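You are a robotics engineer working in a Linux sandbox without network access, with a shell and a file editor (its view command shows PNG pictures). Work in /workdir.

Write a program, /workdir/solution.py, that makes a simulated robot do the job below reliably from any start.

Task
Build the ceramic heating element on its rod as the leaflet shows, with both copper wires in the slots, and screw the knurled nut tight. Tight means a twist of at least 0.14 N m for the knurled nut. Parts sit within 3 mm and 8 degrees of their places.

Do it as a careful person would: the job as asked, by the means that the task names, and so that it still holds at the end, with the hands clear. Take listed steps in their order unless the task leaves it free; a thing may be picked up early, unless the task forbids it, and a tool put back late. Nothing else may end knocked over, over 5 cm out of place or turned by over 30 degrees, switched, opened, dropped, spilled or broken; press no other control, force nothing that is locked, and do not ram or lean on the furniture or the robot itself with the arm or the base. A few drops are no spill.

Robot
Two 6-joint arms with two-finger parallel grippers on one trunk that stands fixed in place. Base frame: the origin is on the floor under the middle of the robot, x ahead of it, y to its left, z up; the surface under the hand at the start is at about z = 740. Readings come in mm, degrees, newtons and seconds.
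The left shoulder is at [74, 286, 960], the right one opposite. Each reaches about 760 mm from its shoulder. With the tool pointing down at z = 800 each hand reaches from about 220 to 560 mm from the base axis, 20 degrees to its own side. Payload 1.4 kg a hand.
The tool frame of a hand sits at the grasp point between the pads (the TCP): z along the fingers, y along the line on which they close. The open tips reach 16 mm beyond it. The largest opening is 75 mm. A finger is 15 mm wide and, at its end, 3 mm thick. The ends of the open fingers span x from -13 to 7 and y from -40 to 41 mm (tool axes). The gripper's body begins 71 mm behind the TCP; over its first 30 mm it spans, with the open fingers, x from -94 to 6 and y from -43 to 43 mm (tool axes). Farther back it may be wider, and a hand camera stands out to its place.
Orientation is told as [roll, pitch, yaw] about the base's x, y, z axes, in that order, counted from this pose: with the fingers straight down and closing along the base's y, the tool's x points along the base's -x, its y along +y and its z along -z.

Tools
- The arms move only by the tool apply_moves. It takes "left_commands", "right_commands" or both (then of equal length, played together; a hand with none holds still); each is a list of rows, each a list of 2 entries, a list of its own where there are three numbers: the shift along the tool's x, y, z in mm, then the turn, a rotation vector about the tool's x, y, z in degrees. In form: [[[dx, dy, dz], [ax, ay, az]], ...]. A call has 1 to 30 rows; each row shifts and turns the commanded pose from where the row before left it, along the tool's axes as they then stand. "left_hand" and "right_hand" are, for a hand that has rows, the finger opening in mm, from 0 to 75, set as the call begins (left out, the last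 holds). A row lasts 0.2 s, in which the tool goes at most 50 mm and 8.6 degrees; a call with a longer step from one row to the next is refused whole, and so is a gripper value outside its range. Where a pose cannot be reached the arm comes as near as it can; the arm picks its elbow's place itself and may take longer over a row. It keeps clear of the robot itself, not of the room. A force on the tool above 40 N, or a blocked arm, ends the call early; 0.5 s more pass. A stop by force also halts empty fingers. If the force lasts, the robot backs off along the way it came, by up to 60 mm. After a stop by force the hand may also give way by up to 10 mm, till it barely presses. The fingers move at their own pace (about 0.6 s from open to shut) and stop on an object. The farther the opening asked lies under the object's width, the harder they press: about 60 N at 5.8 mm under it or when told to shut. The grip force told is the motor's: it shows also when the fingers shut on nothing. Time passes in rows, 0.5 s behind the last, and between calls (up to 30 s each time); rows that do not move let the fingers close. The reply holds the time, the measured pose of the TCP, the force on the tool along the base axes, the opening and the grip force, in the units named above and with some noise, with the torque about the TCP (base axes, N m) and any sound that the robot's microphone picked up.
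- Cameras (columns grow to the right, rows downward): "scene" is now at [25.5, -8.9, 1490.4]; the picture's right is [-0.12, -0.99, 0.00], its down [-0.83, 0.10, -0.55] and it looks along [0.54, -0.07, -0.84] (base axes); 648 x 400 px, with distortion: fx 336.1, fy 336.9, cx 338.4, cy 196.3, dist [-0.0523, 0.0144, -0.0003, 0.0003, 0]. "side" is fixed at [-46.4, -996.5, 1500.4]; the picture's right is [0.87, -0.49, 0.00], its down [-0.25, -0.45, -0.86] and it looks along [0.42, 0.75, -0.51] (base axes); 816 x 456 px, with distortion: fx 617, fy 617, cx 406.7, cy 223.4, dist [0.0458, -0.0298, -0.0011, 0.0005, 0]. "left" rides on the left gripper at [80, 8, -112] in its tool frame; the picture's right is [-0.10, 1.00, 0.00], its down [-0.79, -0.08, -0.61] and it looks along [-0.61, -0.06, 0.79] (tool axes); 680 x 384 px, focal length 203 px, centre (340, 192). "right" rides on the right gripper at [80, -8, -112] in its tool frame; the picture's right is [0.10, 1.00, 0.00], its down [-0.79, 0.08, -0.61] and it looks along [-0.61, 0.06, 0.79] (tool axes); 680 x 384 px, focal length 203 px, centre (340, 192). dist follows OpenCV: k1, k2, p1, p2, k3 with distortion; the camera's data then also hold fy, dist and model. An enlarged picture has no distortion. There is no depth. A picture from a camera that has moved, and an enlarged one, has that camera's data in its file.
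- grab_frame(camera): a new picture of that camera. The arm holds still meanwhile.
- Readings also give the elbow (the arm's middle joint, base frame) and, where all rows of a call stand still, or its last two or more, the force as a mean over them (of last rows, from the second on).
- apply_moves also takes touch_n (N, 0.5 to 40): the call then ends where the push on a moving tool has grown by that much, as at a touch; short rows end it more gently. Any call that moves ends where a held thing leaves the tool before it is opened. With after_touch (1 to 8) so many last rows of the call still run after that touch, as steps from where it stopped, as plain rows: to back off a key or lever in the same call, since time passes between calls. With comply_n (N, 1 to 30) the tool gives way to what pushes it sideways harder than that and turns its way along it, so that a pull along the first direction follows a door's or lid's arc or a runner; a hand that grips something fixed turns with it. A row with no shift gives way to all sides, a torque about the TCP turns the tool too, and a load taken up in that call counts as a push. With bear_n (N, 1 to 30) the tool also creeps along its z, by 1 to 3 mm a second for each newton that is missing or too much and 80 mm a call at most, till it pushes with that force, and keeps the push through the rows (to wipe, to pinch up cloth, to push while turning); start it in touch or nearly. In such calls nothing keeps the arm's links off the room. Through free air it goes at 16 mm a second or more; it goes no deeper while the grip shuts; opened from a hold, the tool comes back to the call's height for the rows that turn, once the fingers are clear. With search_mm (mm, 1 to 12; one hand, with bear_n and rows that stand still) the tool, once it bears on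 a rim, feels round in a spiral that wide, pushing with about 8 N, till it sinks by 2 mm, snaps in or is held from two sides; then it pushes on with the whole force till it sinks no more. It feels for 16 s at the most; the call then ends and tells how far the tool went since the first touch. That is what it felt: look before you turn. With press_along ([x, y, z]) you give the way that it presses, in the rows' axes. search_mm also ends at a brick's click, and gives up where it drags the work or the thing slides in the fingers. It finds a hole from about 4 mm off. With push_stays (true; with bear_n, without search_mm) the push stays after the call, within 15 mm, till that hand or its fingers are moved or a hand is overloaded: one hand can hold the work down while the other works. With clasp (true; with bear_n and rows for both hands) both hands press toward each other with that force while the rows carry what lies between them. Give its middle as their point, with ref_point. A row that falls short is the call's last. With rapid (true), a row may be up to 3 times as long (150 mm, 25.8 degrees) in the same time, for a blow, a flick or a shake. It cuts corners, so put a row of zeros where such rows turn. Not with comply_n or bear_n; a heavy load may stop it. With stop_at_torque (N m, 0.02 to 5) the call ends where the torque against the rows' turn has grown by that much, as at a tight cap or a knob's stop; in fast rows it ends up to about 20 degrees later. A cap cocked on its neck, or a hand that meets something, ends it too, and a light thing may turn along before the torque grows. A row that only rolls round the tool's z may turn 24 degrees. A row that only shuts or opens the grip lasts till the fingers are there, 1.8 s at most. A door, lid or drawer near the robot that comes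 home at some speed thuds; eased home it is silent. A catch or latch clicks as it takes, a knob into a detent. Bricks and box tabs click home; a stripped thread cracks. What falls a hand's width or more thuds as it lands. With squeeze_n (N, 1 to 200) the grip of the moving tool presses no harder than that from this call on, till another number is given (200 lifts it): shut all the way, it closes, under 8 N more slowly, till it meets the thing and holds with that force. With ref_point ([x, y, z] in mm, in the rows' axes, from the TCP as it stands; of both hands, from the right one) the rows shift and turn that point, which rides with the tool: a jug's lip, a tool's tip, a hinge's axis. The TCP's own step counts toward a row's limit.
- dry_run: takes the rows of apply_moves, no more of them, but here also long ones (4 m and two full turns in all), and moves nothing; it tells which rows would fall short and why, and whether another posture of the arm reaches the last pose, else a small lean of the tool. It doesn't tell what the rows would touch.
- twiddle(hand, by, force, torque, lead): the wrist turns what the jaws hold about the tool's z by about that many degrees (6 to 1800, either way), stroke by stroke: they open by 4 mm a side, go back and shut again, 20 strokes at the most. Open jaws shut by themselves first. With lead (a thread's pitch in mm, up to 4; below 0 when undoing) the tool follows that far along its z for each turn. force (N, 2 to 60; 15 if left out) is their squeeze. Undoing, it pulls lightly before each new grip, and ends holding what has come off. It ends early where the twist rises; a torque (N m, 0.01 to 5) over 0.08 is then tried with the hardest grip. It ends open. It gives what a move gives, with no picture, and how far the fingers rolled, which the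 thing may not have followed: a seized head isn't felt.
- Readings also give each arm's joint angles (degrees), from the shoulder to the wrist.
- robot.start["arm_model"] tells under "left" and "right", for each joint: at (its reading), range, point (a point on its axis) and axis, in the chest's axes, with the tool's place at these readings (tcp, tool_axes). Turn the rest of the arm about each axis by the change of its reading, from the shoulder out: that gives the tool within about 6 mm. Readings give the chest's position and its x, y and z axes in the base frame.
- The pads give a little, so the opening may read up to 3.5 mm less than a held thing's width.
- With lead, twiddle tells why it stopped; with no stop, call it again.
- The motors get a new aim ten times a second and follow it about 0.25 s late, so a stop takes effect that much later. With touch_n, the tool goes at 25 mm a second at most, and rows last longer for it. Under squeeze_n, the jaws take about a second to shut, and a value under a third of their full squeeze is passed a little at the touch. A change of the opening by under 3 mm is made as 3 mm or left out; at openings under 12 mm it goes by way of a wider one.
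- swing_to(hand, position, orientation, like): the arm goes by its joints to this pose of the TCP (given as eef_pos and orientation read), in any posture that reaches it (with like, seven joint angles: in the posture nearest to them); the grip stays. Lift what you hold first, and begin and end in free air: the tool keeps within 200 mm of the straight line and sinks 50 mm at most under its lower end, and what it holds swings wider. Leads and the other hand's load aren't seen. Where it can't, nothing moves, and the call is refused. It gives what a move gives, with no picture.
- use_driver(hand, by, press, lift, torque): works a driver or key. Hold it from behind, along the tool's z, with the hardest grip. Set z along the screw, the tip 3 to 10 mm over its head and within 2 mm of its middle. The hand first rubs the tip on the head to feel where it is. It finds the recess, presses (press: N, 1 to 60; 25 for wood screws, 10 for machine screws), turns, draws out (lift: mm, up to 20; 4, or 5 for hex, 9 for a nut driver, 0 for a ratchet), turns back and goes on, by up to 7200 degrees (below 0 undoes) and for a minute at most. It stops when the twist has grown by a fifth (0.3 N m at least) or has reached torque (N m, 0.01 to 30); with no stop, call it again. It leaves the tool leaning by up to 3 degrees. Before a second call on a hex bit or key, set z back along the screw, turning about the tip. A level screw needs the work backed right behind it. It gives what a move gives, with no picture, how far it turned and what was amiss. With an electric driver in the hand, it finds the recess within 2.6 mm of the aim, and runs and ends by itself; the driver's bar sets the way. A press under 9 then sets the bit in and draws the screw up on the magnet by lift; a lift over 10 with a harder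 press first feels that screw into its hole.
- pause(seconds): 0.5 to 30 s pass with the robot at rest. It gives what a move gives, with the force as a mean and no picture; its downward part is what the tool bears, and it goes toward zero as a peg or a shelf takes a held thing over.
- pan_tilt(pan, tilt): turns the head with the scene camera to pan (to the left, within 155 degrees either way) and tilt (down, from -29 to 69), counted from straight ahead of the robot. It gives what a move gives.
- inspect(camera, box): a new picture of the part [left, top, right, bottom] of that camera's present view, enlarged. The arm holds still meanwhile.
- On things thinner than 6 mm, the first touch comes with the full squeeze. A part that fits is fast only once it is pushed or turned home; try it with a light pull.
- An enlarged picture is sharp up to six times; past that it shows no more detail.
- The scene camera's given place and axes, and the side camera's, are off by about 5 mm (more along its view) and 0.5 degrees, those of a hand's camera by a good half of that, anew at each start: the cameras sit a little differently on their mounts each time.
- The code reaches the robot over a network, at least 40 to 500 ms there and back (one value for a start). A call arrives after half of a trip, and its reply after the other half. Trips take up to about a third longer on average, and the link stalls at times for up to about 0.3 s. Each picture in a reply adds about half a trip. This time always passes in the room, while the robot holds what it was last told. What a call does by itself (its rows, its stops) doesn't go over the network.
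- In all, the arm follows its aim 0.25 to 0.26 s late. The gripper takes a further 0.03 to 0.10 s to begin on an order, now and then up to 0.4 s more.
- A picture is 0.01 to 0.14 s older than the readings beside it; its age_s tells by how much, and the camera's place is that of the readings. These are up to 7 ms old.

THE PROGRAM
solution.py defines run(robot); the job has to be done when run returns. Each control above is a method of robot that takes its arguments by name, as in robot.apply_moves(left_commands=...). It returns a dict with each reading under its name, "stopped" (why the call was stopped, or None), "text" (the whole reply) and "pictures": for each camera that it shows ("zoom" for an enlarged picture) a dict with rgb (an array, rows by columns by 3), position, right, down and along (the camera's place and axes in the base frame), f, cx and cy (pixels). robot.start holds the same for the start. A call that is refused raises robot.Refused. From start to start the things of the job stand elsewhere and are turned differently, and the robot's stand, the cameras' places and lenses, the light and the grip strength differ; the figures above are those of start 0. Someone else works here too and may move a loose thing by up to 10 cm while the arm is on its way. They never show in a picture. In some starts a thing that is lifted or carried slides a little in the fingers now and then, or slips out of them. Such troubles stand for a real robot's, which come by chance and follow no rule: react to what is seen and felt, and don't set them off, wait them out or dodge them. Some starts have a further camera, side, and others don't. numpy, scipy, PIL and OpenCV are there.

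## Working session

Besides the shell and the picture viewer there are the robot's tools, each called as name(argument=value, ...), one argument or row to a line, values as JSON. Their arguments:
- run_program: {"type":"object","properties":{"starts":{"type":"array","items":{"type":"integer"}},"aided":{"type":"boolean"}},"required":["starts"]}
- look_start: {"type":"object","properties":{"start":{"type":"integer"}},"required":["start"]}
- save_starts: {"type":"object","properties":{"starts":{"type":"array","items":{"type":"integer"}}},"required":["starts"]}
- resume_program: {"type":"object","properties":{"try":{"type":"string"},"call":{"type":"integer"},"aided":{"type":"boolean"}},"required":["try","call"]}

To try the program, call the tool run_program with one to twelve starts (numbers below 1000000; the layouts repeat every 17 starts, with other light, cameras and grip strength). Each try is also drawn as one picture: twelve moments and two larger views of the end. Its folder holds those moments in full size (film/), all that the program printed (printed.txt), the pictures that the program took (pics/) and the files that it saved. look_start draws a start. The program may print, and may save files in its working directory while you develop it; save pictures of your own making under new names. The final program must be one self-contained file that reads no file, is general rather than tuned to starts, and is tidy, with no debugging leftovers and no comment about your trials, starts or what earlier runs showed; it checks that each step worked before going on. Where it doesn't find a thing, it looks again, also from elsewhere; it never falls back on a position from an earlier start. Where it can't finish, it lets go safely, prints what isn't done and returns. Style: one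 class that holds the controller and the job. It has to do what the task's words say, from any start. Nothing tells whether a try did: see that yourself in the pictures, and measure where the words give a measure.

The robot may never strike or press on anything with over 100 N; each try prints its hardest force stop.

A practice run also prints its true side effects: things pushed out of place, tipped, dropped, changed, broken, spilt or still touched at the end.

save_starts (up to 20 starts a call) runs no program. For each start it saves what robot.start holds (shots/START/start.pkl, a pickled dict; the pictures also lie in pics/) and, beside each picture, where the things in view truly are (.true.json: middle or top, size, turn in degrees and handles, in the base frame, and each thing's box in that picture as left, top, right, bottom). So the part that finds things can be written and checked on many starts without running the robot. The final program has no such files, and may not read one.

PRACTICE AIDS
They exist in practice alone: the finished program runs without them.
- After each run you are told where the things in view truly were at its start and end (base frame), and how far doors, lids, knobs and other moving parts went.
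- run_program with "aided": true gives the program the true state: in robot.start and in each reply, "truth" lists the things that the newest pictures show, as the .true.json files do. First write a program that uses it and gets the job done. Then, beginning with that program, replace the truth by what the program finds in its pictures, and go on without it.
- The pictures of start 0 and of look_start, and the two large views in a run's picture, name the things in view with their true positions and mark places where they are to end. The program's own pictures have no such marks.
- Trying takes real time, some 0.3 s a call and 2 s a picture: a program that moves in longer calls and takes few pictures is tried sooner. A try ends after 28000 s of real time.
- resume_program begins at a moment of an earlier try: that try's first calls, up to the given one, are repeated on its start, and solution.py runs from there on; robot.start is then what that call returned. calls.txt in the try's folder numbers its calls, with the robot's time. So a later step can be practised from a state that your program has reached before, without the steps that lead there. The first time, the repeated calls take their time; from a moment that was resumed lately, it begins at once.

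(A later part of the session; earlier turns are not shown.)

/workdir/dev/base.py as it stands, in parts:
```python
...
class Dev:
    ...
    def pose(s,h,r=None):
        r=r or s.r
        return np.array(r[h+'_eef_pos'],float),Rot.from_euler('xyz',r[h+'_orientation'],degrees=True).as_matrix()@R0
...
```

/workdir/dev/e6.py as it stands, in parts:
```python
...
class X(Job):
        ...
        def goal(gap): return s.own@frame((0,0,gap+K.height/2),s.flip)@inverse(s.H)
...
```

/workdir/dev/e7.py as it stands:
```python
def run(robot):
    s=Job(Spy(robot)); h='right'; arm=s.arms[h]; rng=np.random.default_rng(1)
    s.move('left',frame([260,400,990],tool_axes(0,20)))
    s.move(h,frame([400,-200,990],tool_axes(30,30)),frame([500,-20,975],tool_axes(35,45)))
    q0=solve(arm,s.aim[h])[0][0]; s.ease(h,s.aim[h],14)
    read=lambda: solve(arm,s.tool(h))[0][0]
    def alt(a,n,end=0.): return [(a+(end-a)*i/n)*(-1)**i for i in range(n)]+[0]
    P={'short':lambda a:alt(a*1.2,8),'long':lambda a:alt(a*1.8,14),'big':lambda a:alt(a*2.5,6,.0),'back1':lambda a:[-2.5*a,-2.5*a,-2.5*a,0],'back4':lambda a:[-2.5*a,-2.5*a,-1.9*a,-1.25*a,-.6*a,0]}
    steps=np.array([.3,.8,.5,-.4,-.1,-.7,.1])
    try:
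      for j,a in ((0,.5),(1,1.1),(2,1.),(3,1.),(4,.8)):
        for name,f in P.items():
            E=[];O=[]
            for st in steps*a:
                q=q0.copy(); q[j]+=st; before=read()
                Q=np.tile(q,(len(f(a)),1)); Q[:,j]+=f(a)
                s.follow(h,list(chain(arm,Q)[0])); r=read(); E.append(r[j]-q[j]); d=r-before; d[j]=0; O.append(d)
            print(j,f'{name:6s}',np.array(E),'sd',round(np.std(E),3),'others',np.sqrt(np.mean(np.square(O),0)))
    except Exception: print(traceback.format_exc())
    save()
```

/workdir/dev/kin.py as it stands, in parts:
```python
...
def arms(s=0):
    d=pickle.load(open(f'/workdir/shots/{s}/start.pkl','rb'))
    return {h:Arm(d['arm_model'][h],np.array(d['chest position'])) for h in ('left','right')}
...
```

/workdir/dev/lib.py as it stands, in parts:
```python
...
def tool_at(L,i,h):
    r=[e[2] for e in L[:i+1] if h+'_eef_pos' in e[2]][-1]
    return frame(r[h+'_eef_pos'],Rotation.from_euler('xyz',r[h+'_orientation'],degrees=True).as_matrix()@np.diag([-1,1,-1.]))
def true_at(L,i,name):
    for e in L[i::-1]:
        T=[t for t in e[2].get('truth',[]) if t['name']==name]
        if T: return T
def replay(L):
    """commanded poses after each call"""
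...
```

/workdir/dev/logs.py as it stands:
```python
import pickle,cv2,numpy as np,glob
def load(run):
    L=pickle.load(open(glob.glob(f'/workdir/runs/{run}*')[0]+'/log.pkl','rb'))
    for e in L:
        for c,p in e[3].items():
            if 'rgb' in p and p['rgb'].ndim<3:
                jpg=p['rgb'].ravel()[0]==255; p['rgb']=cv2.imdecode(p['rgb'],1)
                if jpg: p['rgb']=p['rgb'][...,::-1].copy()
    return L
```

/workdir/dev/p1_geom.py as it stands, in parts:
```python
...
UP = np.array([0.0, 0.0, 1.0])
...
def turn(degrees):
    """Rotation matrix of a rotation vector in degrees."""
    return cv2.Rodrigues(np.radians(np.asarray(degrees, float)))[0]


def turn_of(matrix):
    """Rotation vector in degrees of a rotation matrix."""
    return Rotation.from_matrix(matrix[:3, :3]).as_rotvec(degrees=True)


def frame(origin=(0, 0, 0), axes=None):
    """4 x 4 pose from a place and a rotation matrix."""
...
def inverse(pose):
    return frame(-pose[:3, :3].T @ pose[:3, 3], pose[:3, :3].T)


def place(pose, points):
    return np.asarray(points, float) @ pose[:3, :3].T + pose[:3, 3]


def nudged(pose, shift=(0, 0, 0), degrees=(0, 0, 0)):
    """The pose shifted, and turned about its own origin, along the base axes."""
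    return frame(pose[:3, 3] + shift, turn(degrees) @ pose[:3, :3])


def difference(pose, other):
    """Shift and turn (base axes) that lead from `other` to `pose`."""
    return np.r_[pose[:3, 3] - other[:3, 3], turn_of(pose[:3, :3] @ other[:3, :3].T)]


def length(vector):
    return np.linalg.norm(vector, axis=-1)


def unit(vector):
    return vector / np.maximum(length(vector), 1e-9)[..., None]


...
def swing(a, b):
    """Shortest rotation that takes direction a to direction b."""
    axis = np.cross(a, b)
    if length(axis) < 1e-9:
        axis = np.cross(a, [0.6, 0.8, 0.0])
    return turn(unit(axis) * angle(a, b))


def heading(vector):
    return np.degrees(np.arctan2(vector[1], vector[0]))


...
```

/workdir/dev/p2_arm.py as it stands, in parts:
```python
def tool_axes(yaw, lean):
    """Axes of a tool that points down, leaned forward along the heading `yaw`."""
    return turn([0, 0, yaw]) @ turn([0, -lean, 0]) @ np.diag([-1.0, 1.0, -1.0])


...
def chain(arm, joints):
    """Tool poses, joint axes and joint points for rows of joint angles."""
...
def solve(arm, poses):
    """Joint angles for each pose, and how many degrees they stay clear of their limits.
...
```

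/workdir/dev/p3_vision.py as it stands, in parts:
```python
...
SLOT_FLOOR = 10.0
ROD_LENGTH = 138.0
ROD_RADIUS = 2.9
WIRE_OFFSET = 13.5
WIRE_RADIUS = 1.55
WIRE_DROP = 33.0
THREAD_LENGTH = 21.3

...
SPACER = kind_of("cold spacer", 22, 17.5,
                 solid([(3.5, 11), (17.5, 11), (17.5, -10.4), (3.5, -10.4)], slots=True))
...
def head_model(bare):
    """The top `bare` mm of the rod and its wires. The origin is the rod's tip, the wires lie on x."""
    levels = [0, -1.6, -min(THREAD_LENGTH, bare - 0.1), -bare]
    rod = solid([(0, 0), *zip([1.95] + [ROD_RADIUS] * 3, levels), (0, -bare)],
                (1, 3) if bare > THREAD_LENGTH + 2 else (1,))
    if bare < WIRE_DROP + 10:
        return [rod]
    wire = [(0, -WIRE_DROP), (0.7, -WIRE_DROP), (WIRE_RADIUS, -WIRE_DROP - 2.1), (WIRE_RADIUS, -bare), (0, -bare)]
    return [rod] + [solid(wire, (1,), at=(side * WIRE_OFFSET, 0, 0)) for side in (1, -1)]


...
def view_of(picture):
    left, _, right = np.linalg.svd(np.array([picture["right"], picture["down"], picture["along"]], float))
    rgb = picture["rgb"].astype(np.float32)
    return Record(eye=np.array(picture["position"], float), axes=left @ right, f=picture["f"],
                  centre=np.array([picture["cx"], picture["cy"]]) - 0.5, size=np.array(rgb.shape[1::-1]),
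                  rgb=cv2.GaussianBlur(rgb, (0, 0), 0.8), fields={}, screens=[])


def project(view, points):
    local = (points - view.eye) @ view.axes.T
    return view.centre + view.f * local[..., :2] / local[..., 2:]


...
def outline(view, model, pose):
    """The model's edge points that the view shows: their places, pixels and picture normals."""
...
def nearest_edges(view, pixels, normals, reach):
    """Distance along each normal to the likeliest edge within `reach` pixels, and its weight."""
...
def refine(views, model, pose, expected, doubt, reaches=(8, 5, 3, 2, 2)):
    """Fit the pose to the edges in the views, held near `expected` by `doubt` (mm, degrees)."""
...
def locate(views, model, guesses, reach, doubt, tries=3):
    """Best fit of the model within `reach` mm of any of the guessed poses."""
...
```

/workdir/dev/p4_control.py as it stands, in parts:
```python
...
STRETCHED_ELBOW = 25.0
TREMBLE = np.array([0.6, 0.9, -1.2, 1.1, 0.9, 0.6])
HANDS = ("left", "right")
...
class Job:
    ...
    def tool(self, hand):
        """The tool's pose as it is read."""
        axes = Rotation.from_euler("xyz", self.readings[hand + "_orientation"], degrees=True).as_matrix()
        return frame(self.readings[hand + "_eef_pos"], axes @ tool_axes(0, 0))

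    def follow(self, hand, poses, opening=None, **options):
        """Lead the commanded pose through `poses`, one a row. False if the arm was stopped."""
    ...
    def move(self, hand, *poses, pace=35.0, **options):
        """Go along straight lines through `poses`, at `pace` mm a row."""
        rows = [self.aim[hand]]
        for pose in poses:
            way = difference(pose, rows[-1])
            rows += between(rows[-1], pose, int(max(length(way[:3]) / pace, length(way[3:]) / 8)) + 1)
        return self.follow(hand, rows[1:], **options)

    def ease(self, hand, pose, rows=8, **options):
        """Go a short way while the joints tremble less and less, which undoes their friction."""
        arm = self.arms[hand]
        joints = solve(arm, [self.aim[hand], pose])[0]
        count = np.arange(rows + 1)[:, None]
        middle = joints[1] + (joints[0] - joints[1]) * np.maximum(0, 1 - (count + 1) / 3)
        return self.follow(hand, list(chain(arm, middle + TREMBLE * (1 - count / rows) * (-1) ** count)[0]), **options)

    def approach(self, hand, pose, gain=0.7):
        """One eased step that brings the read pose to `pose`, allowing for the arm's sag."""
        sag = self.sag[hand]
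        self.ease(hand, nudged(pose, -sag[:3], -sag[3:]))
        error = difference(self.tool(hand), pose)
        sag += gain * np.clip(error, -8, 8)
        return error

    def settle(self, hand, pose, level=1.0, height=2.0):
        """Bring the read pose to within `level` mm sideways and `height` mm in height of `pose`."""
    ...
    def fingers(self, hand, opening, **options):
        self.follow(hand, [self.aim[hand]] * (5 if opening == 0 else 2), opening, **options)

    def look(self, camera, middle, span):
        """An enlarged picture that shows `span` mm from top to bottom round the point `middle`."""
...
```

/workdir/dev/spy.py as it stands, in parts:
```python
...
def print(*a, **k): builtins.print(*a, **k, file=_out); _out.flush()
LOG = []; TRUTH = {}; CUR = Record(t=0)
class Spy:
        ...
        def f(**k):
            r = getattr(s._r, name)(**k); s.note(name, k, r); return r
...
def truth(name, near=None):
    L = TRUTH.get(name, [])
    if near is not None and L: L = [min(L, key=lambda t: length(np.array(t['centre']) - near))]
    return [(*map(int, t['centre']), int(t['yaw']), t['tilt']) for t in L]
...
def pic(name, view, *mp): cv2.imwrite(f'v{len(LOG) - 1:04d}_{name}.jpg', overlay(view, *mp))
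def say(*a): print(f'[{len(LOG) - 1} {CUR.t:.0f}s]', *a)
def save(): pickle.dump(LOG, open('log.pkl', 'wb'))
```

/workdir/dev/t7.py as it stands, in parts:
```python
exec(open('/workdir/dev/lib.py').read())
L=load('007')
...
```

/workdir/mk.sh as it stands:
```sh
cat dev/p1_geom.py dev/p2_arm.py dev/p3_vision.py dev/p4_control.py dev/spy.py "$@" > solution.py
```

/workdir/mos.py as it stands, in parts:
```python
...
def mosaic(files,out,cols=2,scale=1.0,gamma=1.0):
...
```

```bash
cd /workdir; cat runs/010_start*/out.txt
```

```text
0 short  [0.01 0.04 0.09 0.15 0.12 0.09 0.14] sd 0.047 others [0.   0.05 0.1  0.05 0.03 0.02]
0 long   [0.05 0.11 0.09 0.1  0.04 0.01 0.03] sd 0.037 others [0.   0.02 0.09 0.1  0.04 0.05]
0 big    [0.04 0.04 0.07 0.07 0.02 0.07 0.05] sd 0.016 others [0.   0.05 0.08 0.1  0.05 0.05]
0 back1  [-0.27 -0.24 -0.08 -0.32 -0.08 -0.2  -0.37] sd 0.102 others [0.   0.06 0.11 0.12 0.13 0.06]
0 back4  [-0.19 -0.31 -0.18 -0.13 -0.14 -0.03  0.  ] sd 0.096 others [0.   0.03 0.05 0.05 0.06 0.06]
1 short  [-0.05  0.04  0.42  0.47  0.2   0.65  0.12] sd 0.238 others [0.09 0.   0.18 0.14 0.11 0.05]
1 long   [0.35 0.33 0.56 0.61 0.22 0.54 0.39] sd 0.133 others [0.03 0.   0.21 0.21 0.07 0.02]
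1 big    [0.55 0.55 0.27 0.57 0.44 0.61 0.37] sd 0.113 others [0.1  0.   0.17 0.21 0.1  0.05]
1 back1  [-0.85 -1.21 -0.9  -0.92 -1.06 -1.33 -1.03] sd 0.162 others [0.08 0.   0.13 0.22 0.1  0.05]
1 back4  [-0.88 -0.51 -0.57 -0.6  -0.88 -0.78 -0.83] sd 0.149 others [0.13 0.   0.09 0.13 0.09 0.03]
2 short  [-0.02 -0.3  -0.02 -0.15 -0.1   0.13  0.17] sd 0.15 others [0.08 0.13 0.   0.18 0.11 0.06]
2 long   [0.2  0.28 0.2  0.21 0.24 0.47 0.02] sd 0.123 others [0.06 0.03 0.   0.12 0.08 0.05]
2 big    [ 0.29  0.41 -0.13  0.01  0.38  0.3   0.32] sd 0.189 others [0.06 0.07 0.   0.22 0.08 0.03]
2 back1  [-0.61 -0.76 -0.77 -0.18  0.01 -0.37 -0.56] sd 0.273 others [0.09 0.08 0.   0.12 0.08 0.05]
2 back4  [-0.73 -0.66 -0.13 -0.83 -0.5  -0.27 -0.54] sd 0.232 others [0.06 0.03 0.   0.24 0.07 0.04]
3 short  [0.6  0.44 0.43 0.85 0.6  0.66 0.75] sd 0.141 others [0.04 0.07 0.1  0.   0.04 0.05]
3 long   [0.87 0.57 0.68 0.82 0.7  0.61 0.99] sd 0.138 others [0.02 0.07 0.17 0.   0.07 0.03]
3 big    [0.9  0.63 0.58 0.68 0.71 0.34 0.85] sd 0.171 others [0.07 0.02 0.07 0.   0.09 0.04]
3 back1  [-0.11  0.45 -0.07 -0.08  0.11  0.06 -0.1 ] sd 0.189 others [0.11 0.03 0.09 0.   0.07 0.07]
3 back4  [-0.43  0.28  0.01  0.02 -0.03  0.09  0.52] sd 0.269 others [0.06 0.05 0.12 0.   0.07 0.05]
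4 short  [-0.04  0.03 -0.04 -0.04 -0.04 -0.05 -0.06] sd 0.026 others [0.05 0.07 0.09 0.12 0.   0.04]
4 long   [-0.07 -0.17 -0.03 -0.09 -0.02  0.04  0.19] sd 0.106 others [0.02 0.03 0.12 0.1  0.   0.04]
4 big    [0.07 0.17 0.13 0.19 0.12 0.15 0.07] sd 0.043 others [0.06 0.03 0.04 0.07 0.   0.07]
4 back1  [-0.22  0.07 -0.42 -0.44 -0.14 -0.31 -0.32] sd 0.163 others [0.11 0.07 0.1  0.08 0.   0.05]
4 back4  [-0.51 -0.5  -0.37 -0.29 -0.48 -0.48 -0.48] sd 0.078 others [0.06 0.04 0.13 0.14 0.   0.07]
0 short  [-0.08 -0.15 -0.03  0.01 -0.12  0.03  0.  ] sd 0.064 others [0.   0.06 0.13 0.13 0.1  0.05]
0 long   [-0.1  -0.08  0.01 -0.01  0.06 -0.01  0.01] sd 0.052 others [0.   0.05 0.18 0.15 0.1  0.05]
0 big    [ 0.05 -0.01  0.02 -0.01 -0.   -0.05  0.16] sd 0.062 others [0.   0.05 0.16 0.24 0.12 0.06]
0 back1  [-0.5  -0.41 -0.46 -0.32 -0.41 -0.36 -0.3 ] sd 0.067 others [0.   0.05 0.1  0.17 0.05 0.05]
0 back4  [-0.37 -0.33 -0.21 -0.35 -0.34 -0.34 -0.23] sd 0.058 others [0.   0.05 0.07 0.08 0.05 0.03]
1 short  [-0.05 -0.16  0.26  0.77  0.36  0.63  0.08] sd 0.32 others [0.08 0.   0.17 0.38 0.06 0.06]
1 long   [0.51 0.77 0.38 0.47 0.54 0.6  0.24] sd 0.155 others [0.04 0.   0.1  0.2  0.08 0.02]
1 big    [ 0.47  0.5   0.42  0.44  0.45  0.26 -0.16] sd 0.216 others [0.07 0.   0.25 0.18 0.09 0.02]
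1 back1  [-0.88 -1.15 -0.92 -1.25 -0.81 -0.73 -0.53] sd 0.225 others [0.11 0.   0.14 0.29 0.07 0.07]
1 back4  [-0.38 -0.9  -0.49 -0.43 -0.76 -0.87 -0.79] sd 0.205 others [0.12 0.   0.4  0.29 0.1  0.04]
2 short  [-0.15 -0.02 -0.06 -0.    0.08  0.25  0.06] sd 0.119 others [0.04 0.14 0.   0.26 0.03 0.04]
2 long   [-0.12  0.12  0.11 -0.01  0.24  0.02 -0.08] sd 0.116 others [0.05 0.04 0.   0.25 0.07 0.05]
2 big    [ 0.16  0.33 -0.16 -0.    0.55  1.05  1.28] sd 0.497 others [0.09 0.04 0.   0.36 0.07 0.02]
2 back1  [-0.5   0.1  -0.28  0.1  -0.19 -0.1  -0.04] sd 0.197 others [0.12 0.04 0.   0.18 0.07 0.05]
2 back4  [-0.27  0.18  0.05 -0.41 -0.08  0.25  0.26] sd 0.243 others [0.08 0.06 0.   0.17 0.07 0.07]
3 short  [ 0.27 -0.02  0.3   0.41  0.1   0.06  0.23] sd 0.139 others [0.05 0.05 0.14 0.   0.05 0.04]
3 long   [ 0.35  0.25  0.13  0.22  0.26 -0.11  0.26] sd 0.137 others [0.07 0.05 0.11 0.   0.06 0.06]
3 big    [-0.45 -0.01  0.18  0.12  0.2  -0.01  0.44] sd 0.254 others [0.07 0.06 0.21 0.   0.08 0.06]
3 back1  [ 0.07 -0.76 -0.4  -0.14 -0.32 -0.56 -0.12] sd 0.261 others [0.1  0.05 0.11 0.   0.1  0.03]
3 back4  [-0.51 -0.43 -0.62 -0.15 -0.76 -0.14 -0.34] sd 0.215 others [0.08 0.03 0.08 0.   0.06 0.06]
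4 short  [-0.08  0.04 -0.11  0.09 -0.19 -0.06 -0.18] sd 0.097 others [0.08 0.03 0.07 0.14 0.   0.05]
4 long   [-0.02 -0.17  0.03  0.03  0.14  0.04 -0.08] sd 0.091 others [0.07 0.02 0.07 0.08 0.   0.04]
4 big    [ 0.19  0.02  0.16 -0.09  0.18  0.1   0.28] sd 0.112 others [0.12 0.03 0.06 0.12 0.   0.05]
4 back1  [-0.49 -0.33 -0.4  -0.32 -0.54 -0.35 -0.39] sd 0.079 others [0.11 0.03 0.08 0.11 0.   0.04]
4 back4  [-0.52 -0.28 -0.58 -0.42 -0.25 -0.49 -0.67] sd 0.142 others [0.17 0.04 0.12 0.1  0.   0.05]
```

```bash
cd /workdir && cat > dev/t8.py <<'E'
exec(open('/workdir/dev/lib.py').read())
for run in ('010_start5','010_start12'):
    L=load(run); arms,R=replay(L); h='right'; i=4
    for j in range(5):
        for name in ('short','long','big','back1','back4'):
            E=[];Q=[];D=[]
            for k in range(7):
                qc=solve(arms[h],R[i][h][-1])[0][0]
                q=np.array(L[i][2]['right_joint angles'])[arms[h].used]; qb=np.array(L[i-1][2]['right_joint angles'])[arms[h].used]
                e=turn([0,0,-33])@(tool_at(L,i,h)[:3,3]-R[i][h][-1][:3,3]); 
                qe=q-qc; full=qc.copy(); full[j]=q[j]
                Q.append(qe[j]); d=q-qb; d[j]=0; D.append(d); E.append(e); i+=1
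            if name[0]!='b' or name=='big': print(j,f'{name:6s}',np.array(Q),round(np.std(Q),2),'others',np.sqrt(np.mean(np.square(D),0)),'cart sd',np.std(E,0))
E
python3 dev/t8.py
```

```text
0 short  [-0.04 -0.19 -0.04  0.01 -0.14 -0.04 -0.04] 0.06 others [0.   0.   0.   0.   0.   0.05] cart sd [0.11 0.48 0.1 ]
0 long   [-0.14 -0.09 -0.04 -0.09  0.06 -0.04 -0.04] 0.06 others [0.   0.   0.2  0.13 0.07 0.04] cart sd [0.6  0.34 1.37]
0 big    [ 0.06  0.01 -0.04  0.01 -0.04 -0.04  0.16] 0.07 others [0.   0.   0.04 0.13 0.11 0.05] cart sd [0.22 0.49 0.28]
1 short  [-0.11 -0.16  0.17  0.76  0.33  0.59  0.01] 0.33 others [0.07 0.   0.16 0.35 0.1  0.05] cart sd [0.7  0.41 2.41]
1 long   [0.49 0.74 0.37 0.36 0.53 0.49 0.21] 0.15 others [0.07 0.   0.09 0.15 0.08 0.  ] cart sd [0.4  0.18 1.1 ]
1 big    [ 0.39  0.34  0.37  0.36  0.33  0.19 -0.19] 0.19 others [0.05 0.   0.23 0.14 0.08 0.04] cart sd [1.04 0.38 1.16]
2 short  [-0.03 -0.03  0.07 -0.03  0.17  0.27  0.17] 0.11 others [0.08 0.11 0.   0.12 0.07 0.  ] cart sd [0.41 0.21 0.78]
2 long   [0.07 0.17 0.17 0.07 0.37 0.07 0.07] 0.1 others [0.07 0.05 0.   0.24 0.05 0.04] cart sd [0.65 0.41 0.62]
2 big    [ 0.27  0.37 -0.03 -0.03  0.57  1.07  1.27] 0.47 others [0.1  0.   0.   0.32 0.04 0.  ] cart sd [1.19 0.42 2.54]
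3 short  [ 0.17 -0.03  0.27  0.37  0.17 -0.03  0.27] 0.14 others [0.08 0.   0.16 0.   0.   0.05] cart sd [0.86 0.29 0.92]
3 long   [ 0.27  0.17  0.07  0.17  0.17 -0.03  0.17] 0.09 others [0.04 0.   0.05 0.   0.04 0.05] cart sd [0.34 0.42 0.24]
3 big    [-0.33 -0.03  0.17  0.07  0.17 -0.03  0.37] 0.2 others [0.08 0.05 0.12 0.   0.08 0.07] cart sd [0.56 0.26 0.36]
4 short  [-0.09  0.01 -0.15  0.07 -0.17  0.01 -0.13] 0.09 others [0.1  0.   0.   0.12 0.   0.04] cart sd [0.38 0.25 0.34]
4 long   [-0.09 -0.09  0.05 -0.03  0.13  0.11 -0.13] 0.1 others [0.12 0.08 0.04 0.12 0.   0.08] cart sd [0.38 0.25 0.48]
4 big    [0.11 0.01 0.15 0.07 0.13 0.11 0.27] 0.07 others [0.11 0.05 0.09 0.12 0.   0.05] cart sd [0.21 0.44 0.2 ]
0 short  [-0.03  0.02  0.07  0.12  0.07  0.07  0.17] 0.06 others [0.   0.08 0.09 0.   0.   0.04] cart sd [0.48 0.41 0.82]
0 long   [ 0.07  0.12  0.07  0.12  0.07 -0.03  0.07] 0.05 others [0.   0.04 0.08 0.08 0.05 0.07] cart sd [0.11 0.27 0.12]
0 big    [0.07 0.02 0.07 0.02 0.07 0.07 0.07] 0.02 others [0.   0.08 0.   0.05 0.05 0.  ] cart sd [0.06 0.14 0.12]
1 short  [-0.1  -0.05  0.28  0.47  0.14  0.6   0.12] 0.24 others [0.07 0.   0.14 0.08 0.04 0.04] cart sd [0.83 0.39 1.82]
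1 long   [0.3  0.25 0.58 0.57 0.24 0.5  0.32] 0.14 others [0.07 0.   0.17 0.13 0.07 0.  ] cart sd [0.39 0.23 1.6 ]
1 big    [0.4  0.45 0.28 0.57 0.44 0.6  0.32] 0.11 others [0.08 0.   0.12 0.2  0.07 0.04] cart sd [0.33 0.51 1.18]
2 short  [-0.02 -0.22  0.08  0.08 -0.02  0.08  0.28] 0.14 others [0.04 0.11 0.   0.18 0.08 0.  ] cart sd [0.61 0.23 1.13]
2 long   [0.28 0.28 0.18 0.18 0.28 0.58 0.08] 0.15 others [0.05 0.   0.   0.11 0.09 0.07] cart sd [0.69 0.3  1.07]
2 big    [ 0.48  0.48 -0.02  0.18  0.48  0.28  0.38] 0.18 others [0.09 0.04 0.   0.14 0.05 0.07] cart sd [0.6  0.54 1.02]
3 short  [0.56 0.36 0.46 0.86 0.66 0.56 0.76] 0.16 others [0.   0.04 0.08 0.   0.04 0.04] cart sd [0.45 0.16 0.62]
3 long   [0.96 0.46 0.66 0.66 0.76 0.66 0.96] 0.17 others [0.07 0.   0.15 0.   0.   0.04] cart sd [0.44 0.17 0.42]
3 big    [0.76 0.56 0.46 0.76 0.66 0.36 0.76] 0.15 others [0.08 0.05 0.04 0.   0.04 0.  ] cart sd [0.51 0.25 0.46]
4 short  [-0.09 -0.09 -0.05 -0.03 -0.07 -0.09 -0.03] 0.03 others [0.05 0.   0.   0.13 0.   0.04] cart sd [0.16 0.24 0.16]
4 long   [-0.09 -0.09 -0.05 -0.13  0.03 -0.09  0.17] 0.1 others [0.   0.   0.04 0.12 0.   0.05] cart sd [0.23 0.21 0.16]
4 big    [0.11 0.11 0.15 0.27 0.13 0.11 0.07] 0.06 others [0.08 0.   0.   0.08 0.   0.05] cart sd [0.23 0.42 0.2 ]
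```

```bash
cd /workdir && cat > dev/t9.py <<'E'
exec(open('/workdir/dev/lib.py').read())
L=load('009'); ims=[]
head=frame([520,0,914],turn([0,0,90]))
v=view_of(L[19][3]['zoom']); wh=locate([v],head_model(134),[nudged(head,degrees=(v.axes[2]*r+UP*y)) for r in (-3,0,3) for y in (-4,0,4)],22,(20,3),6)
D=wh.pose@inverse(head)
for i,y,sc,box in ((59,17.5,8,(-50,40,-50,25)),(18,17.5,8,(-50,40,-50,25)),(65,17.5,2.4,(-170,130,-220,30)),(80,17.5,2.4,(-170,130,-220,30))):
    v=view_of(L[i][3]['zoom']); T=tool_at(L,i,'right')
    sp=np.array(true_at(L,i,'cold spacer')[0]['centre'])
    T=nudged(T,(9,6.2,-5.5)); T=D@T
    xs=np.arange(box[0],box[1],1/sc); zs=np.arange(box[2],box[3],1/sc); X,Z=np.meshgrid(xs,zs)
    p=project(v,place(T,np.dstack([X,X*0+(y+2 if sc>5 else 0),Z]))).astype(np.float32)
    im=cv2.remap((255*(v.rgb[...,::-1]/255)**.5).astype(np.uint8),p,None,cv2.INTER_LINEAR)
    st=10 if sc>5 else 50
    for x in range(-200,200,st):
        cv2.line(im,(int((x-box[0])*sc),0),(int((x-box[0])*sc),999),(0,255,255) if x==0 else (0,160,0),1); cv2.line(im,(0,int((x-box[2])*sc)),(999,int((x-box[2])*sc)),(0,255,255) if x==0 else (0,160,0),1)
    ims.append(im)
mosaic(ims,'/tmp/a.png',2)
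E
python3 dev/t9.py
```

```text
(no output)
```

View /tmp/a.png

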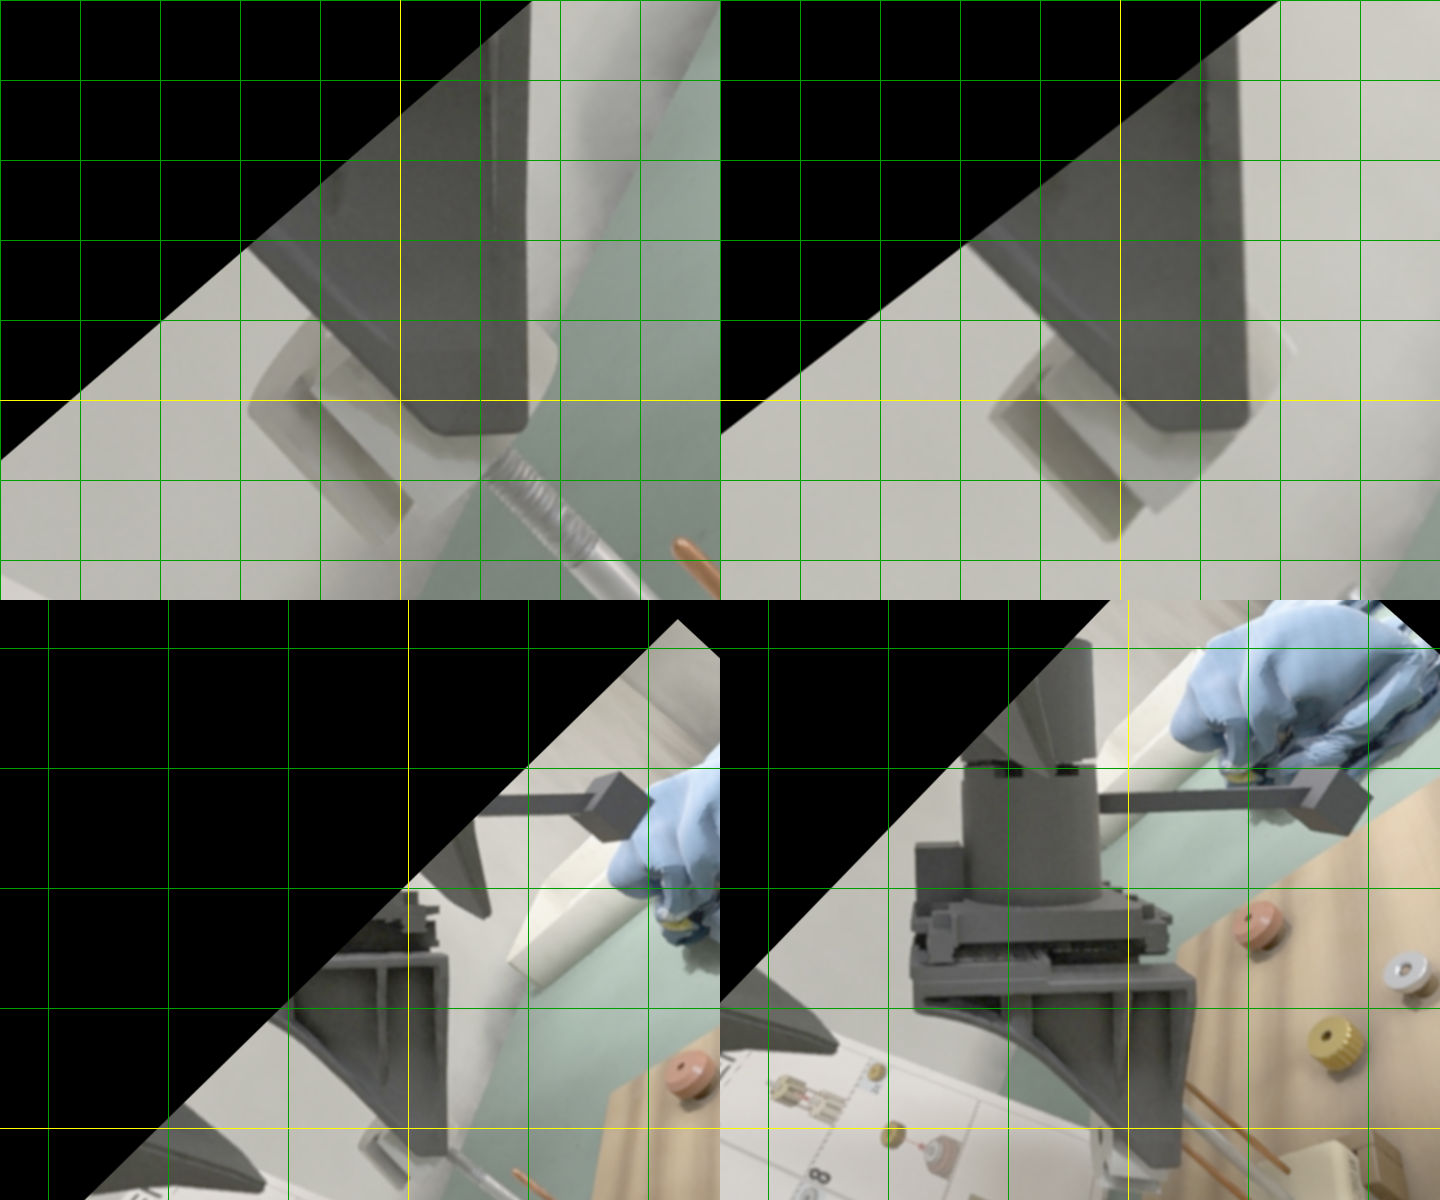

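```bash
cd /workdir && cat > dev/t10.py <<'E'
exec(open('/workdir/dev/lib.py').read())
WIRE_DROP=33.27; THREAD_LENGTH=21.43; WIRE_RADIUS=1.57
head=frame([520,0,914],turn([0,0,90]))
def merit(views,M,pose):
    s=[]
    for v in views:
        X,p,n=outline(v,M,pose); d,w=nearest_edges(v,p,n,3); s.append(w*np.exp(-.5*(d/.7)**2))
    return np.concatenate(s).mean()
M=head_model(131)
L=load('009'); L8=load('008')
for LL,ii in ((L,(17,16)),(L8,(15,16)),(L,(25,)),(L,(31,)),(L,(39,)),(L,(47,)),(L,(55,))):
    V=[view_of(LL[i][3]['zoom']) for i in ii]; v=V[-1]; i=ii[-1]
    T=tool_at(LL,i,'right'); f=locate([v],SPACER.model,[frame(place(T,[-1,1,8.5]),turn([0,0,90]))],4,(10,4))
    tr=np.array(true_at(LL,i,'cold spacer')[0]['centre'])-head[:3,3]; a=unit(f.pose[:3,3]-[0,0,15]-v.eye); res=[]
    for yaw in (-5,-3,-1,1,3,5,7):
        g=nudged(head,(-5,-2,6),(.8,-1.2,yaw))
        fh=locate(V,M,[g],12,(10,1),2); p=fh.pose
        for k in range(3): p=refine(V,M,p,p,(10,2),(3,2,2)).pose
        e=turn([0,0,90])@(inverse(p)@f.pose)[:3,3]-tr
        res.append(f'{difference(p,head)[5]:5.1f} {merit(V,M,p):.3f} {e@a:5.1f}')
    print(ii,' | '.join(res))
E
time python3 dev/t10.py
```

```text
(17, 16)  -1.4 0.689   7.4 |   0.3 0.703   1.9 |   1.7 0.719  -0.6 |   2.5 0.728  -3.1 |   4.2 0.700  -6.9 |   5.3 0.695  -9.3 |   6.9 0.692 -12.0
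(15, 16)  -3.3 0.501   5.5 |   0.0 0.673   1.2 |   1.5 0.736  -0.9 |   1.6 0.734  -1.0 |   3.6 0.642  -8.6 |   2.6 0.716  -4.1 |   7.6 0.556  -3.2
(25,)  -3.7 0.361   8.0 |  -1.9 0.462   5.9 |   1.0 0.641  -1.3 |   1.5 0.651  -1.8 |   3.4 0.655  -6.1 |   5.1 0.561  -9.2 |   7.9 0.451  -5.7
(31,)  -3.9 0.624  -0.9 |  -1.6 0.601   0.4 |   1.2 0.781  -0.8 |   1.4 0.783  -0.8 |   2.6 0.713  -4.2 |   5.0 0.603  -7.3 |   7.5 0.523 -10.6
(39,)  -3.8 0.597  -2.3 |  -1.5 0.564   0.5 |   1.1 0.742  -1.9 |   1.4 0.750  -1.8 |   3.3 0.648  -5.2 |   4.5 0.612  -5.6 |   7.4 0.564  -1.6
(47,)  -4.0 0.407   7.3 |  -2.1 0.456   2.9 |   0.9 0.635  -1.4 |   1.1 0.646  -1.6 |   3.2 0.572  -6.0 |   4.6 0.550  -9.4 |   6.4 0.457 -10.7
(55,)  -4.4 0.357  10.6 |  -1.8 0.472   6.1 |   1.0 0.643  -1.0 |   1.7 0.664  -1.8 |   3.0 0.630  -4.6 |   4.6 0.601  -7.0 |   7.6 0.500  -8.8
real	0m4.783s
user	0m4.847s
sys	0m0.104s
```

```bash
cd /workdir && python3 - <<'E'
s=open('dev/p4_control.py').read()
s=s.replace("TREMBLE = np.array([0.6, 0.9, -1.2, 1.1, 0.9, 0.6])","TREMBLE = np.array([0.9, 2.0, -1.8, 1.8, 1.3, 1.0])")
s=s.replace("def ease(self, hand, pose, rows=8, **options):","def ease(self, hand, pose, rows=14, **options):")
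open('dev/p4_control.py','w').write(s)
s=open('dev/p3_vision.py').read()
s=s.replace("ROD_LENGTH = 138.0","ROD_LENGTH = 134.0").replace("WIRE_RADIUS = 1.55","WIRE_RADIUS = 1.57").replace("WIRE_DROP = 33.0","WIRE_DROP = 33.25").replace("THREAD_LENGTH = 21.3","THREAD_LENGTH = 21.4").replace("-WIRE_DROP - 2.1","-WIRE_DROP - 1.7")
open('dev/p3_vision.py','w').write(s)
E
cat > dev/e8.py <<'E'
def merit(views,M,pose):
    s=[]
    for v in views:
        X,p,n=outline(v,M,pose); d,w=nearest_edges(v,p,n,3); s.append(w*np.exp(-.5*(d/.7)**2))
    return np.concatenate(s).mean()
class X(Job):
    def show(s,h,tag=''):
        r=s.readings; say(tag,h[0],s.tool(h)[:3,3],'err',difference(s.tool(h),s.aim[h]),'F',r[h+'_force'],'M',r[h+'_moment'],'gap',r[h+'_finger_gap'],r[h+'_finger_force'])
    def pick(s,h,K,guess,yaw,lean,dip=6,ahead=2,squeeze=20):
        g=frame((0,0,0),turn([0,0,yaw-heading(guess[:3,0])]))@frame((ahead,0,-dip),tool_axes(0,lean))@frame((-7,0,-16))
        above=nudged(guess@g,(0,0,45))
        a=s.aim[h].copy(); a[2,3]=970
        s.move(h,a,nudged(above,(0,0,90)),above,opening=2*K.radius+25)
        v=s.look(h,guess[:3,3],75); f=locate([v],K.model,[guess],18,(20,4)); P=f.pose; pic('pre',v,(K.model,P)); say('seen',f.score,difference(P,guess))
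        def fix(P): return P if K.slots else frame(P[:3,3],swing(guess[:3,2],P[:3,2])@guess[:3,:3])
        P=fix(P)
        s.move(h,nudged(P@g,(0,0,12)),pace=15); s.approach(h,nudged(P@g,(0,0,7)))
        for it in range(3):
            v=s.look(h,P[:3,3],55); f=locate([v],K.model,[P],4,(5,2)); pic('at',v,(K.model,f.pose)); say('seen',f.score,difference(f.pose,P)); P=fix(f.pose)
            e=difference(s.tool(h),P@g)
            if length(e[:2])<1.5 and abs(e[2])<1.8: break
            s.settle(h,P@g,1.2,1.4)
        s.show(h,'at'); s.fingers(h,0,squeeze_n=squeeze); s.show(h,'closed')
        H=inverse(s.tool(h))@P
        s.move(h,nudged(s.aim[h],(0,0,60)),pace=15)
        v=s.look(h,(s.tool(h)@H)[:3,3],55); f=locate([v],K.model,[s.tool(h)@H],6,(5,4)); pic('held',v,(K.model,f.pose))
        H2=inverse(s.tool(h))@f.pose; say('held',f.score,H2[:3,3],difference(H2,H),truth(K.name,s.tool(h)[:3,3]))
        if not K.slots: H2=frame(H2[:3,3],swing(H[:3,2],H2[:3,2])@H[:3,:3])
        return H2
    def measure(s,h,K,first=False,tag=''):
        M=head_model(s.bare); foot=frame((0,0,-K.height/2))
        P=s.tool(h)@s.H; hd=s.own
        v=s.look(h,hd[:3,3]+[0,0,(P[2,3]+K.height/2-hd[2,3]-min(s.bare,50))/2],P[2,3]+K.height/2-hd[2,3]+min(s.bare,50)+(30 if first else 10))
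        if first:
            G=[nudged(hd,degrees=(v.axes[2]*r+UP*y)) for r in (-3,0,3) for y in (-4,0,4)]
            v2=s.look(h,hd[:3,3]-[0,0,s.bare/2],s.bare+50)
            fh=locate([v2,v],M,G,18,(20,3),6); 
            C=[locate([v2,v],M,[nudged(fh.pose,degrees=UP*y)],9,(10,2),2) for y in (-4,-2,0,2,4)]
            fh=max(C,key=lambda f:merit([v2,v],M,f.pose)); pic('wide',v2,(M,fh.pose))
        else: fh=locate([v],M,[hd],5,(5,1.))
        fp=locate([v],K.model,[P],3,(2,2)); pic('own',v,(M,fh.pose),(K.model,fp.pose))
        P=fp.pose if K.slots else frame(fp.pose[:3,3],swing(P[:3,2],fp.pose[:3,2])@P[:3,:3])
        s.H=inverse(s.tool(h))@P; r=inverse(fh.pose)@P@foot
        s.own=fh.pose
        T=truth(K.name,P[:3,3]); TH=truth('element head')
        d=lambda r:np.r_[turn([0,0,90])@r[:3,3],turn_of(turn([0,0,90])@r[:3,:3]@s.flip.T@turn([0,0,-90]))]
        say(tag,np.array([fh.score,fp.score]),'own',d(r),'true',np.array(T[0][:3])-TH[0][:3]-[0,0,81+K.height/2],T[0][3:],TH[0],'rod',fh.pose[:3,3])
        return r
    def dip(s,h,mm,rows=6):
        arm=s.arms[h]; q=solve(arm,s.aim[h])[0][0]; a=np.degrees(mm/length(s.aim[h][:2,3]-chain(arm,q)[2][0,1,:2]))+1.1
        Q=np.tile(q,(rows,1)); Q[:,1]+=np.linspace(.8,a,rows); s.follow(h,list(chain(arm,Q)[0]))
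    def hover(s,h,K,yaw,lean):
        head=frame([520,0,914],turn([0,0,90])); s.own=head
        R=tool_axes(yaw,lean)@s.H[:3,:3]; a=heading(R[:,0])-90
        s.flip=turn([0,0,180*round(a/180) if K.slots else a])
        s.goal=lambda gap,off=(0,0): s.own@frame((off[1],-off[0],gap+K.height/2),s.flip)@inverse(s.H)
        a=s.aim[h].copy(); a[2,3]=985; s.move(h,a,s.goal(30))
        s.measure(h,K,True,'first')
        s.move(h,s.goal(14),pace=8); s.approach(h,s.goal(9))
    def align(s,h,K,off=(0,0)):
        for it in range(3):
            n=len(LOG); s.settle(h,s.goal(6,off),.45,2.2); n=len(LOG)-n
            r=s.measure(h,K,tag=f'hover{n}')
            if length(r[:2,3]-[off[1],-off[0]])<.5: break
        return r
def run(robot):
    s=X(Spy(robot)); s.bare=131.
    try:
        s.move('left',frame([260,400,990],tool_axes(0,20))); s.move('right',frame([400,-200,970],tool_axes(30,30)))
        h='right'; K=SPACER
        s.H=s.pick(h,K,frame([567,-76,763],turn([0,0,77])),-5,46)
        s.hover(h,K,8,46); s.measure(h,K,tag='near')
        for off in ((0,0),(0,.8),(0,-1.2),(0,1.5),(1,0),(-1.3,0),(0,-2),(0,0)):
            say('--- offset',off); r=s.align(h,K,off); back=s.aim[h]
            s.dip(h,r[2,3]+7); s.show(h,'dip'); keep=s.own; r=s.measure(h,K,tag='dipped'); s.own=keep
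            if off==(0,0) and len(LOG)>90 and r[2,3]<-3: break
            s.move(h,nudged(back,(0,0,14)),pace=5)
        for i in range(6):
            s.move(h,nudged(s.aim[h],(0,0,-19)),pace=6); s.show(h,'slide'); say(truth(K.name),truth('element head'))
            v=s.look(h,(s.tool(h)@s.H)[:3,3],100); pic('slide',v)
        s.fingers(h,60); s.show(h,'open'); say(truth(K.name),truth('element head'))
        s.move(h,nudged(s.aim[h],turn([0,0,8])@[-70,0,40])); say(truth(K.name),truth('element head'))
        v=s.look(h,np.array([520,0,830]),200); pic('done',v)
    except Exception: print(traceback.format_exc())
    save()
E
sh mk.sh dev/e8.py; python3 -c "import solution"; rm -f out.txt
```

```text
(no output)
```

run_program(
  starts=[5],
  aided=true,
)

```text
start 5: the program ran to its end; ended at 389 s after 154 calls; force stops 0; side effects: none; picture: runs/011_start5/film.png
truly, at the start (base frame, mm): cold spacer middle [567.0, -76.0, 763.0], turned 77.0 degrees; wound bobbin middle [467.0, 259.0, 766.0], turned 63.0 degrees; wound bobbin middle [535.0, 290.0, 754.0], turned 109.0 degrees; wound bobbin middle [620.0, 64.0, 766.0], turned 128.0 degrees; end disc middle [550.0, -210.0, 767.0], turned -90.0 degrees; thick washer middle [460.0, -110.0, 763.0], turned -90.0 degrees; knurled nut middle [505.0, -90.0, 759.0], turned 41.0 degrees; blue t-shirt middle [472.0, -448.0, 784.0], its own corners (two of the hem, then the upper outer ends) [[378.0, -456.0, 743.0], [482.0, -429.0, 742.0], [391.0, -576.0, 752.0], [403.0, -388.0, 741.0]], the middle of its top edge [582.0, -479.0, 744.0], 12% lying open; folded blue t-shirt middle [381.0, -802.0, 769.0], turned -89.0 degrees; folded blue t-shirt middle [387.0, -798.0, 749.0], turned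 -91.0 degrees
truly, at the end (base frame, mm): cold spacer middle [520.0, 0.0, 789.0], turned 91.0 degrees; wound bobbin middle [467.0, 259.0, 766.0], turned 63.0 degrees; wound bobbin middle [535.0, 290.0, 754.0], turned 109.0 degrees; wound bobbin middle [620.0, 64.0, 766.0], turned 128.0 degrees; end disc middle [550.0, -210.0, 767.0], turned -90.0 degrees; thick washer middle [460.0, -110.0, 763.0], turned -90.0 degrees; knurled nut middle [505.0, -90.0, 759.0], turned 41.0 degrees; element head middle [520.0, 0.0, 833.0], turned -90.0 degrees; element kit board middle [520.0, 0.0, 754.0], turned -90.0 degrees; dry element leaflet middle [780.0, 106.0, 873.0], turned -85.0 degrees; blue t-shirt middle [472.0, -448.0, 784.0], its own corners (two of the hem, then the upper outer ends) [[378.0, -456.0, 743.0], [482.0, -429.0, 742.0], [391.0, -576.0, 752.0], [403.0, -388.0, 741.0]], the middle of its top edge [582.0, -479.0, 744.0], 12% lying open
```

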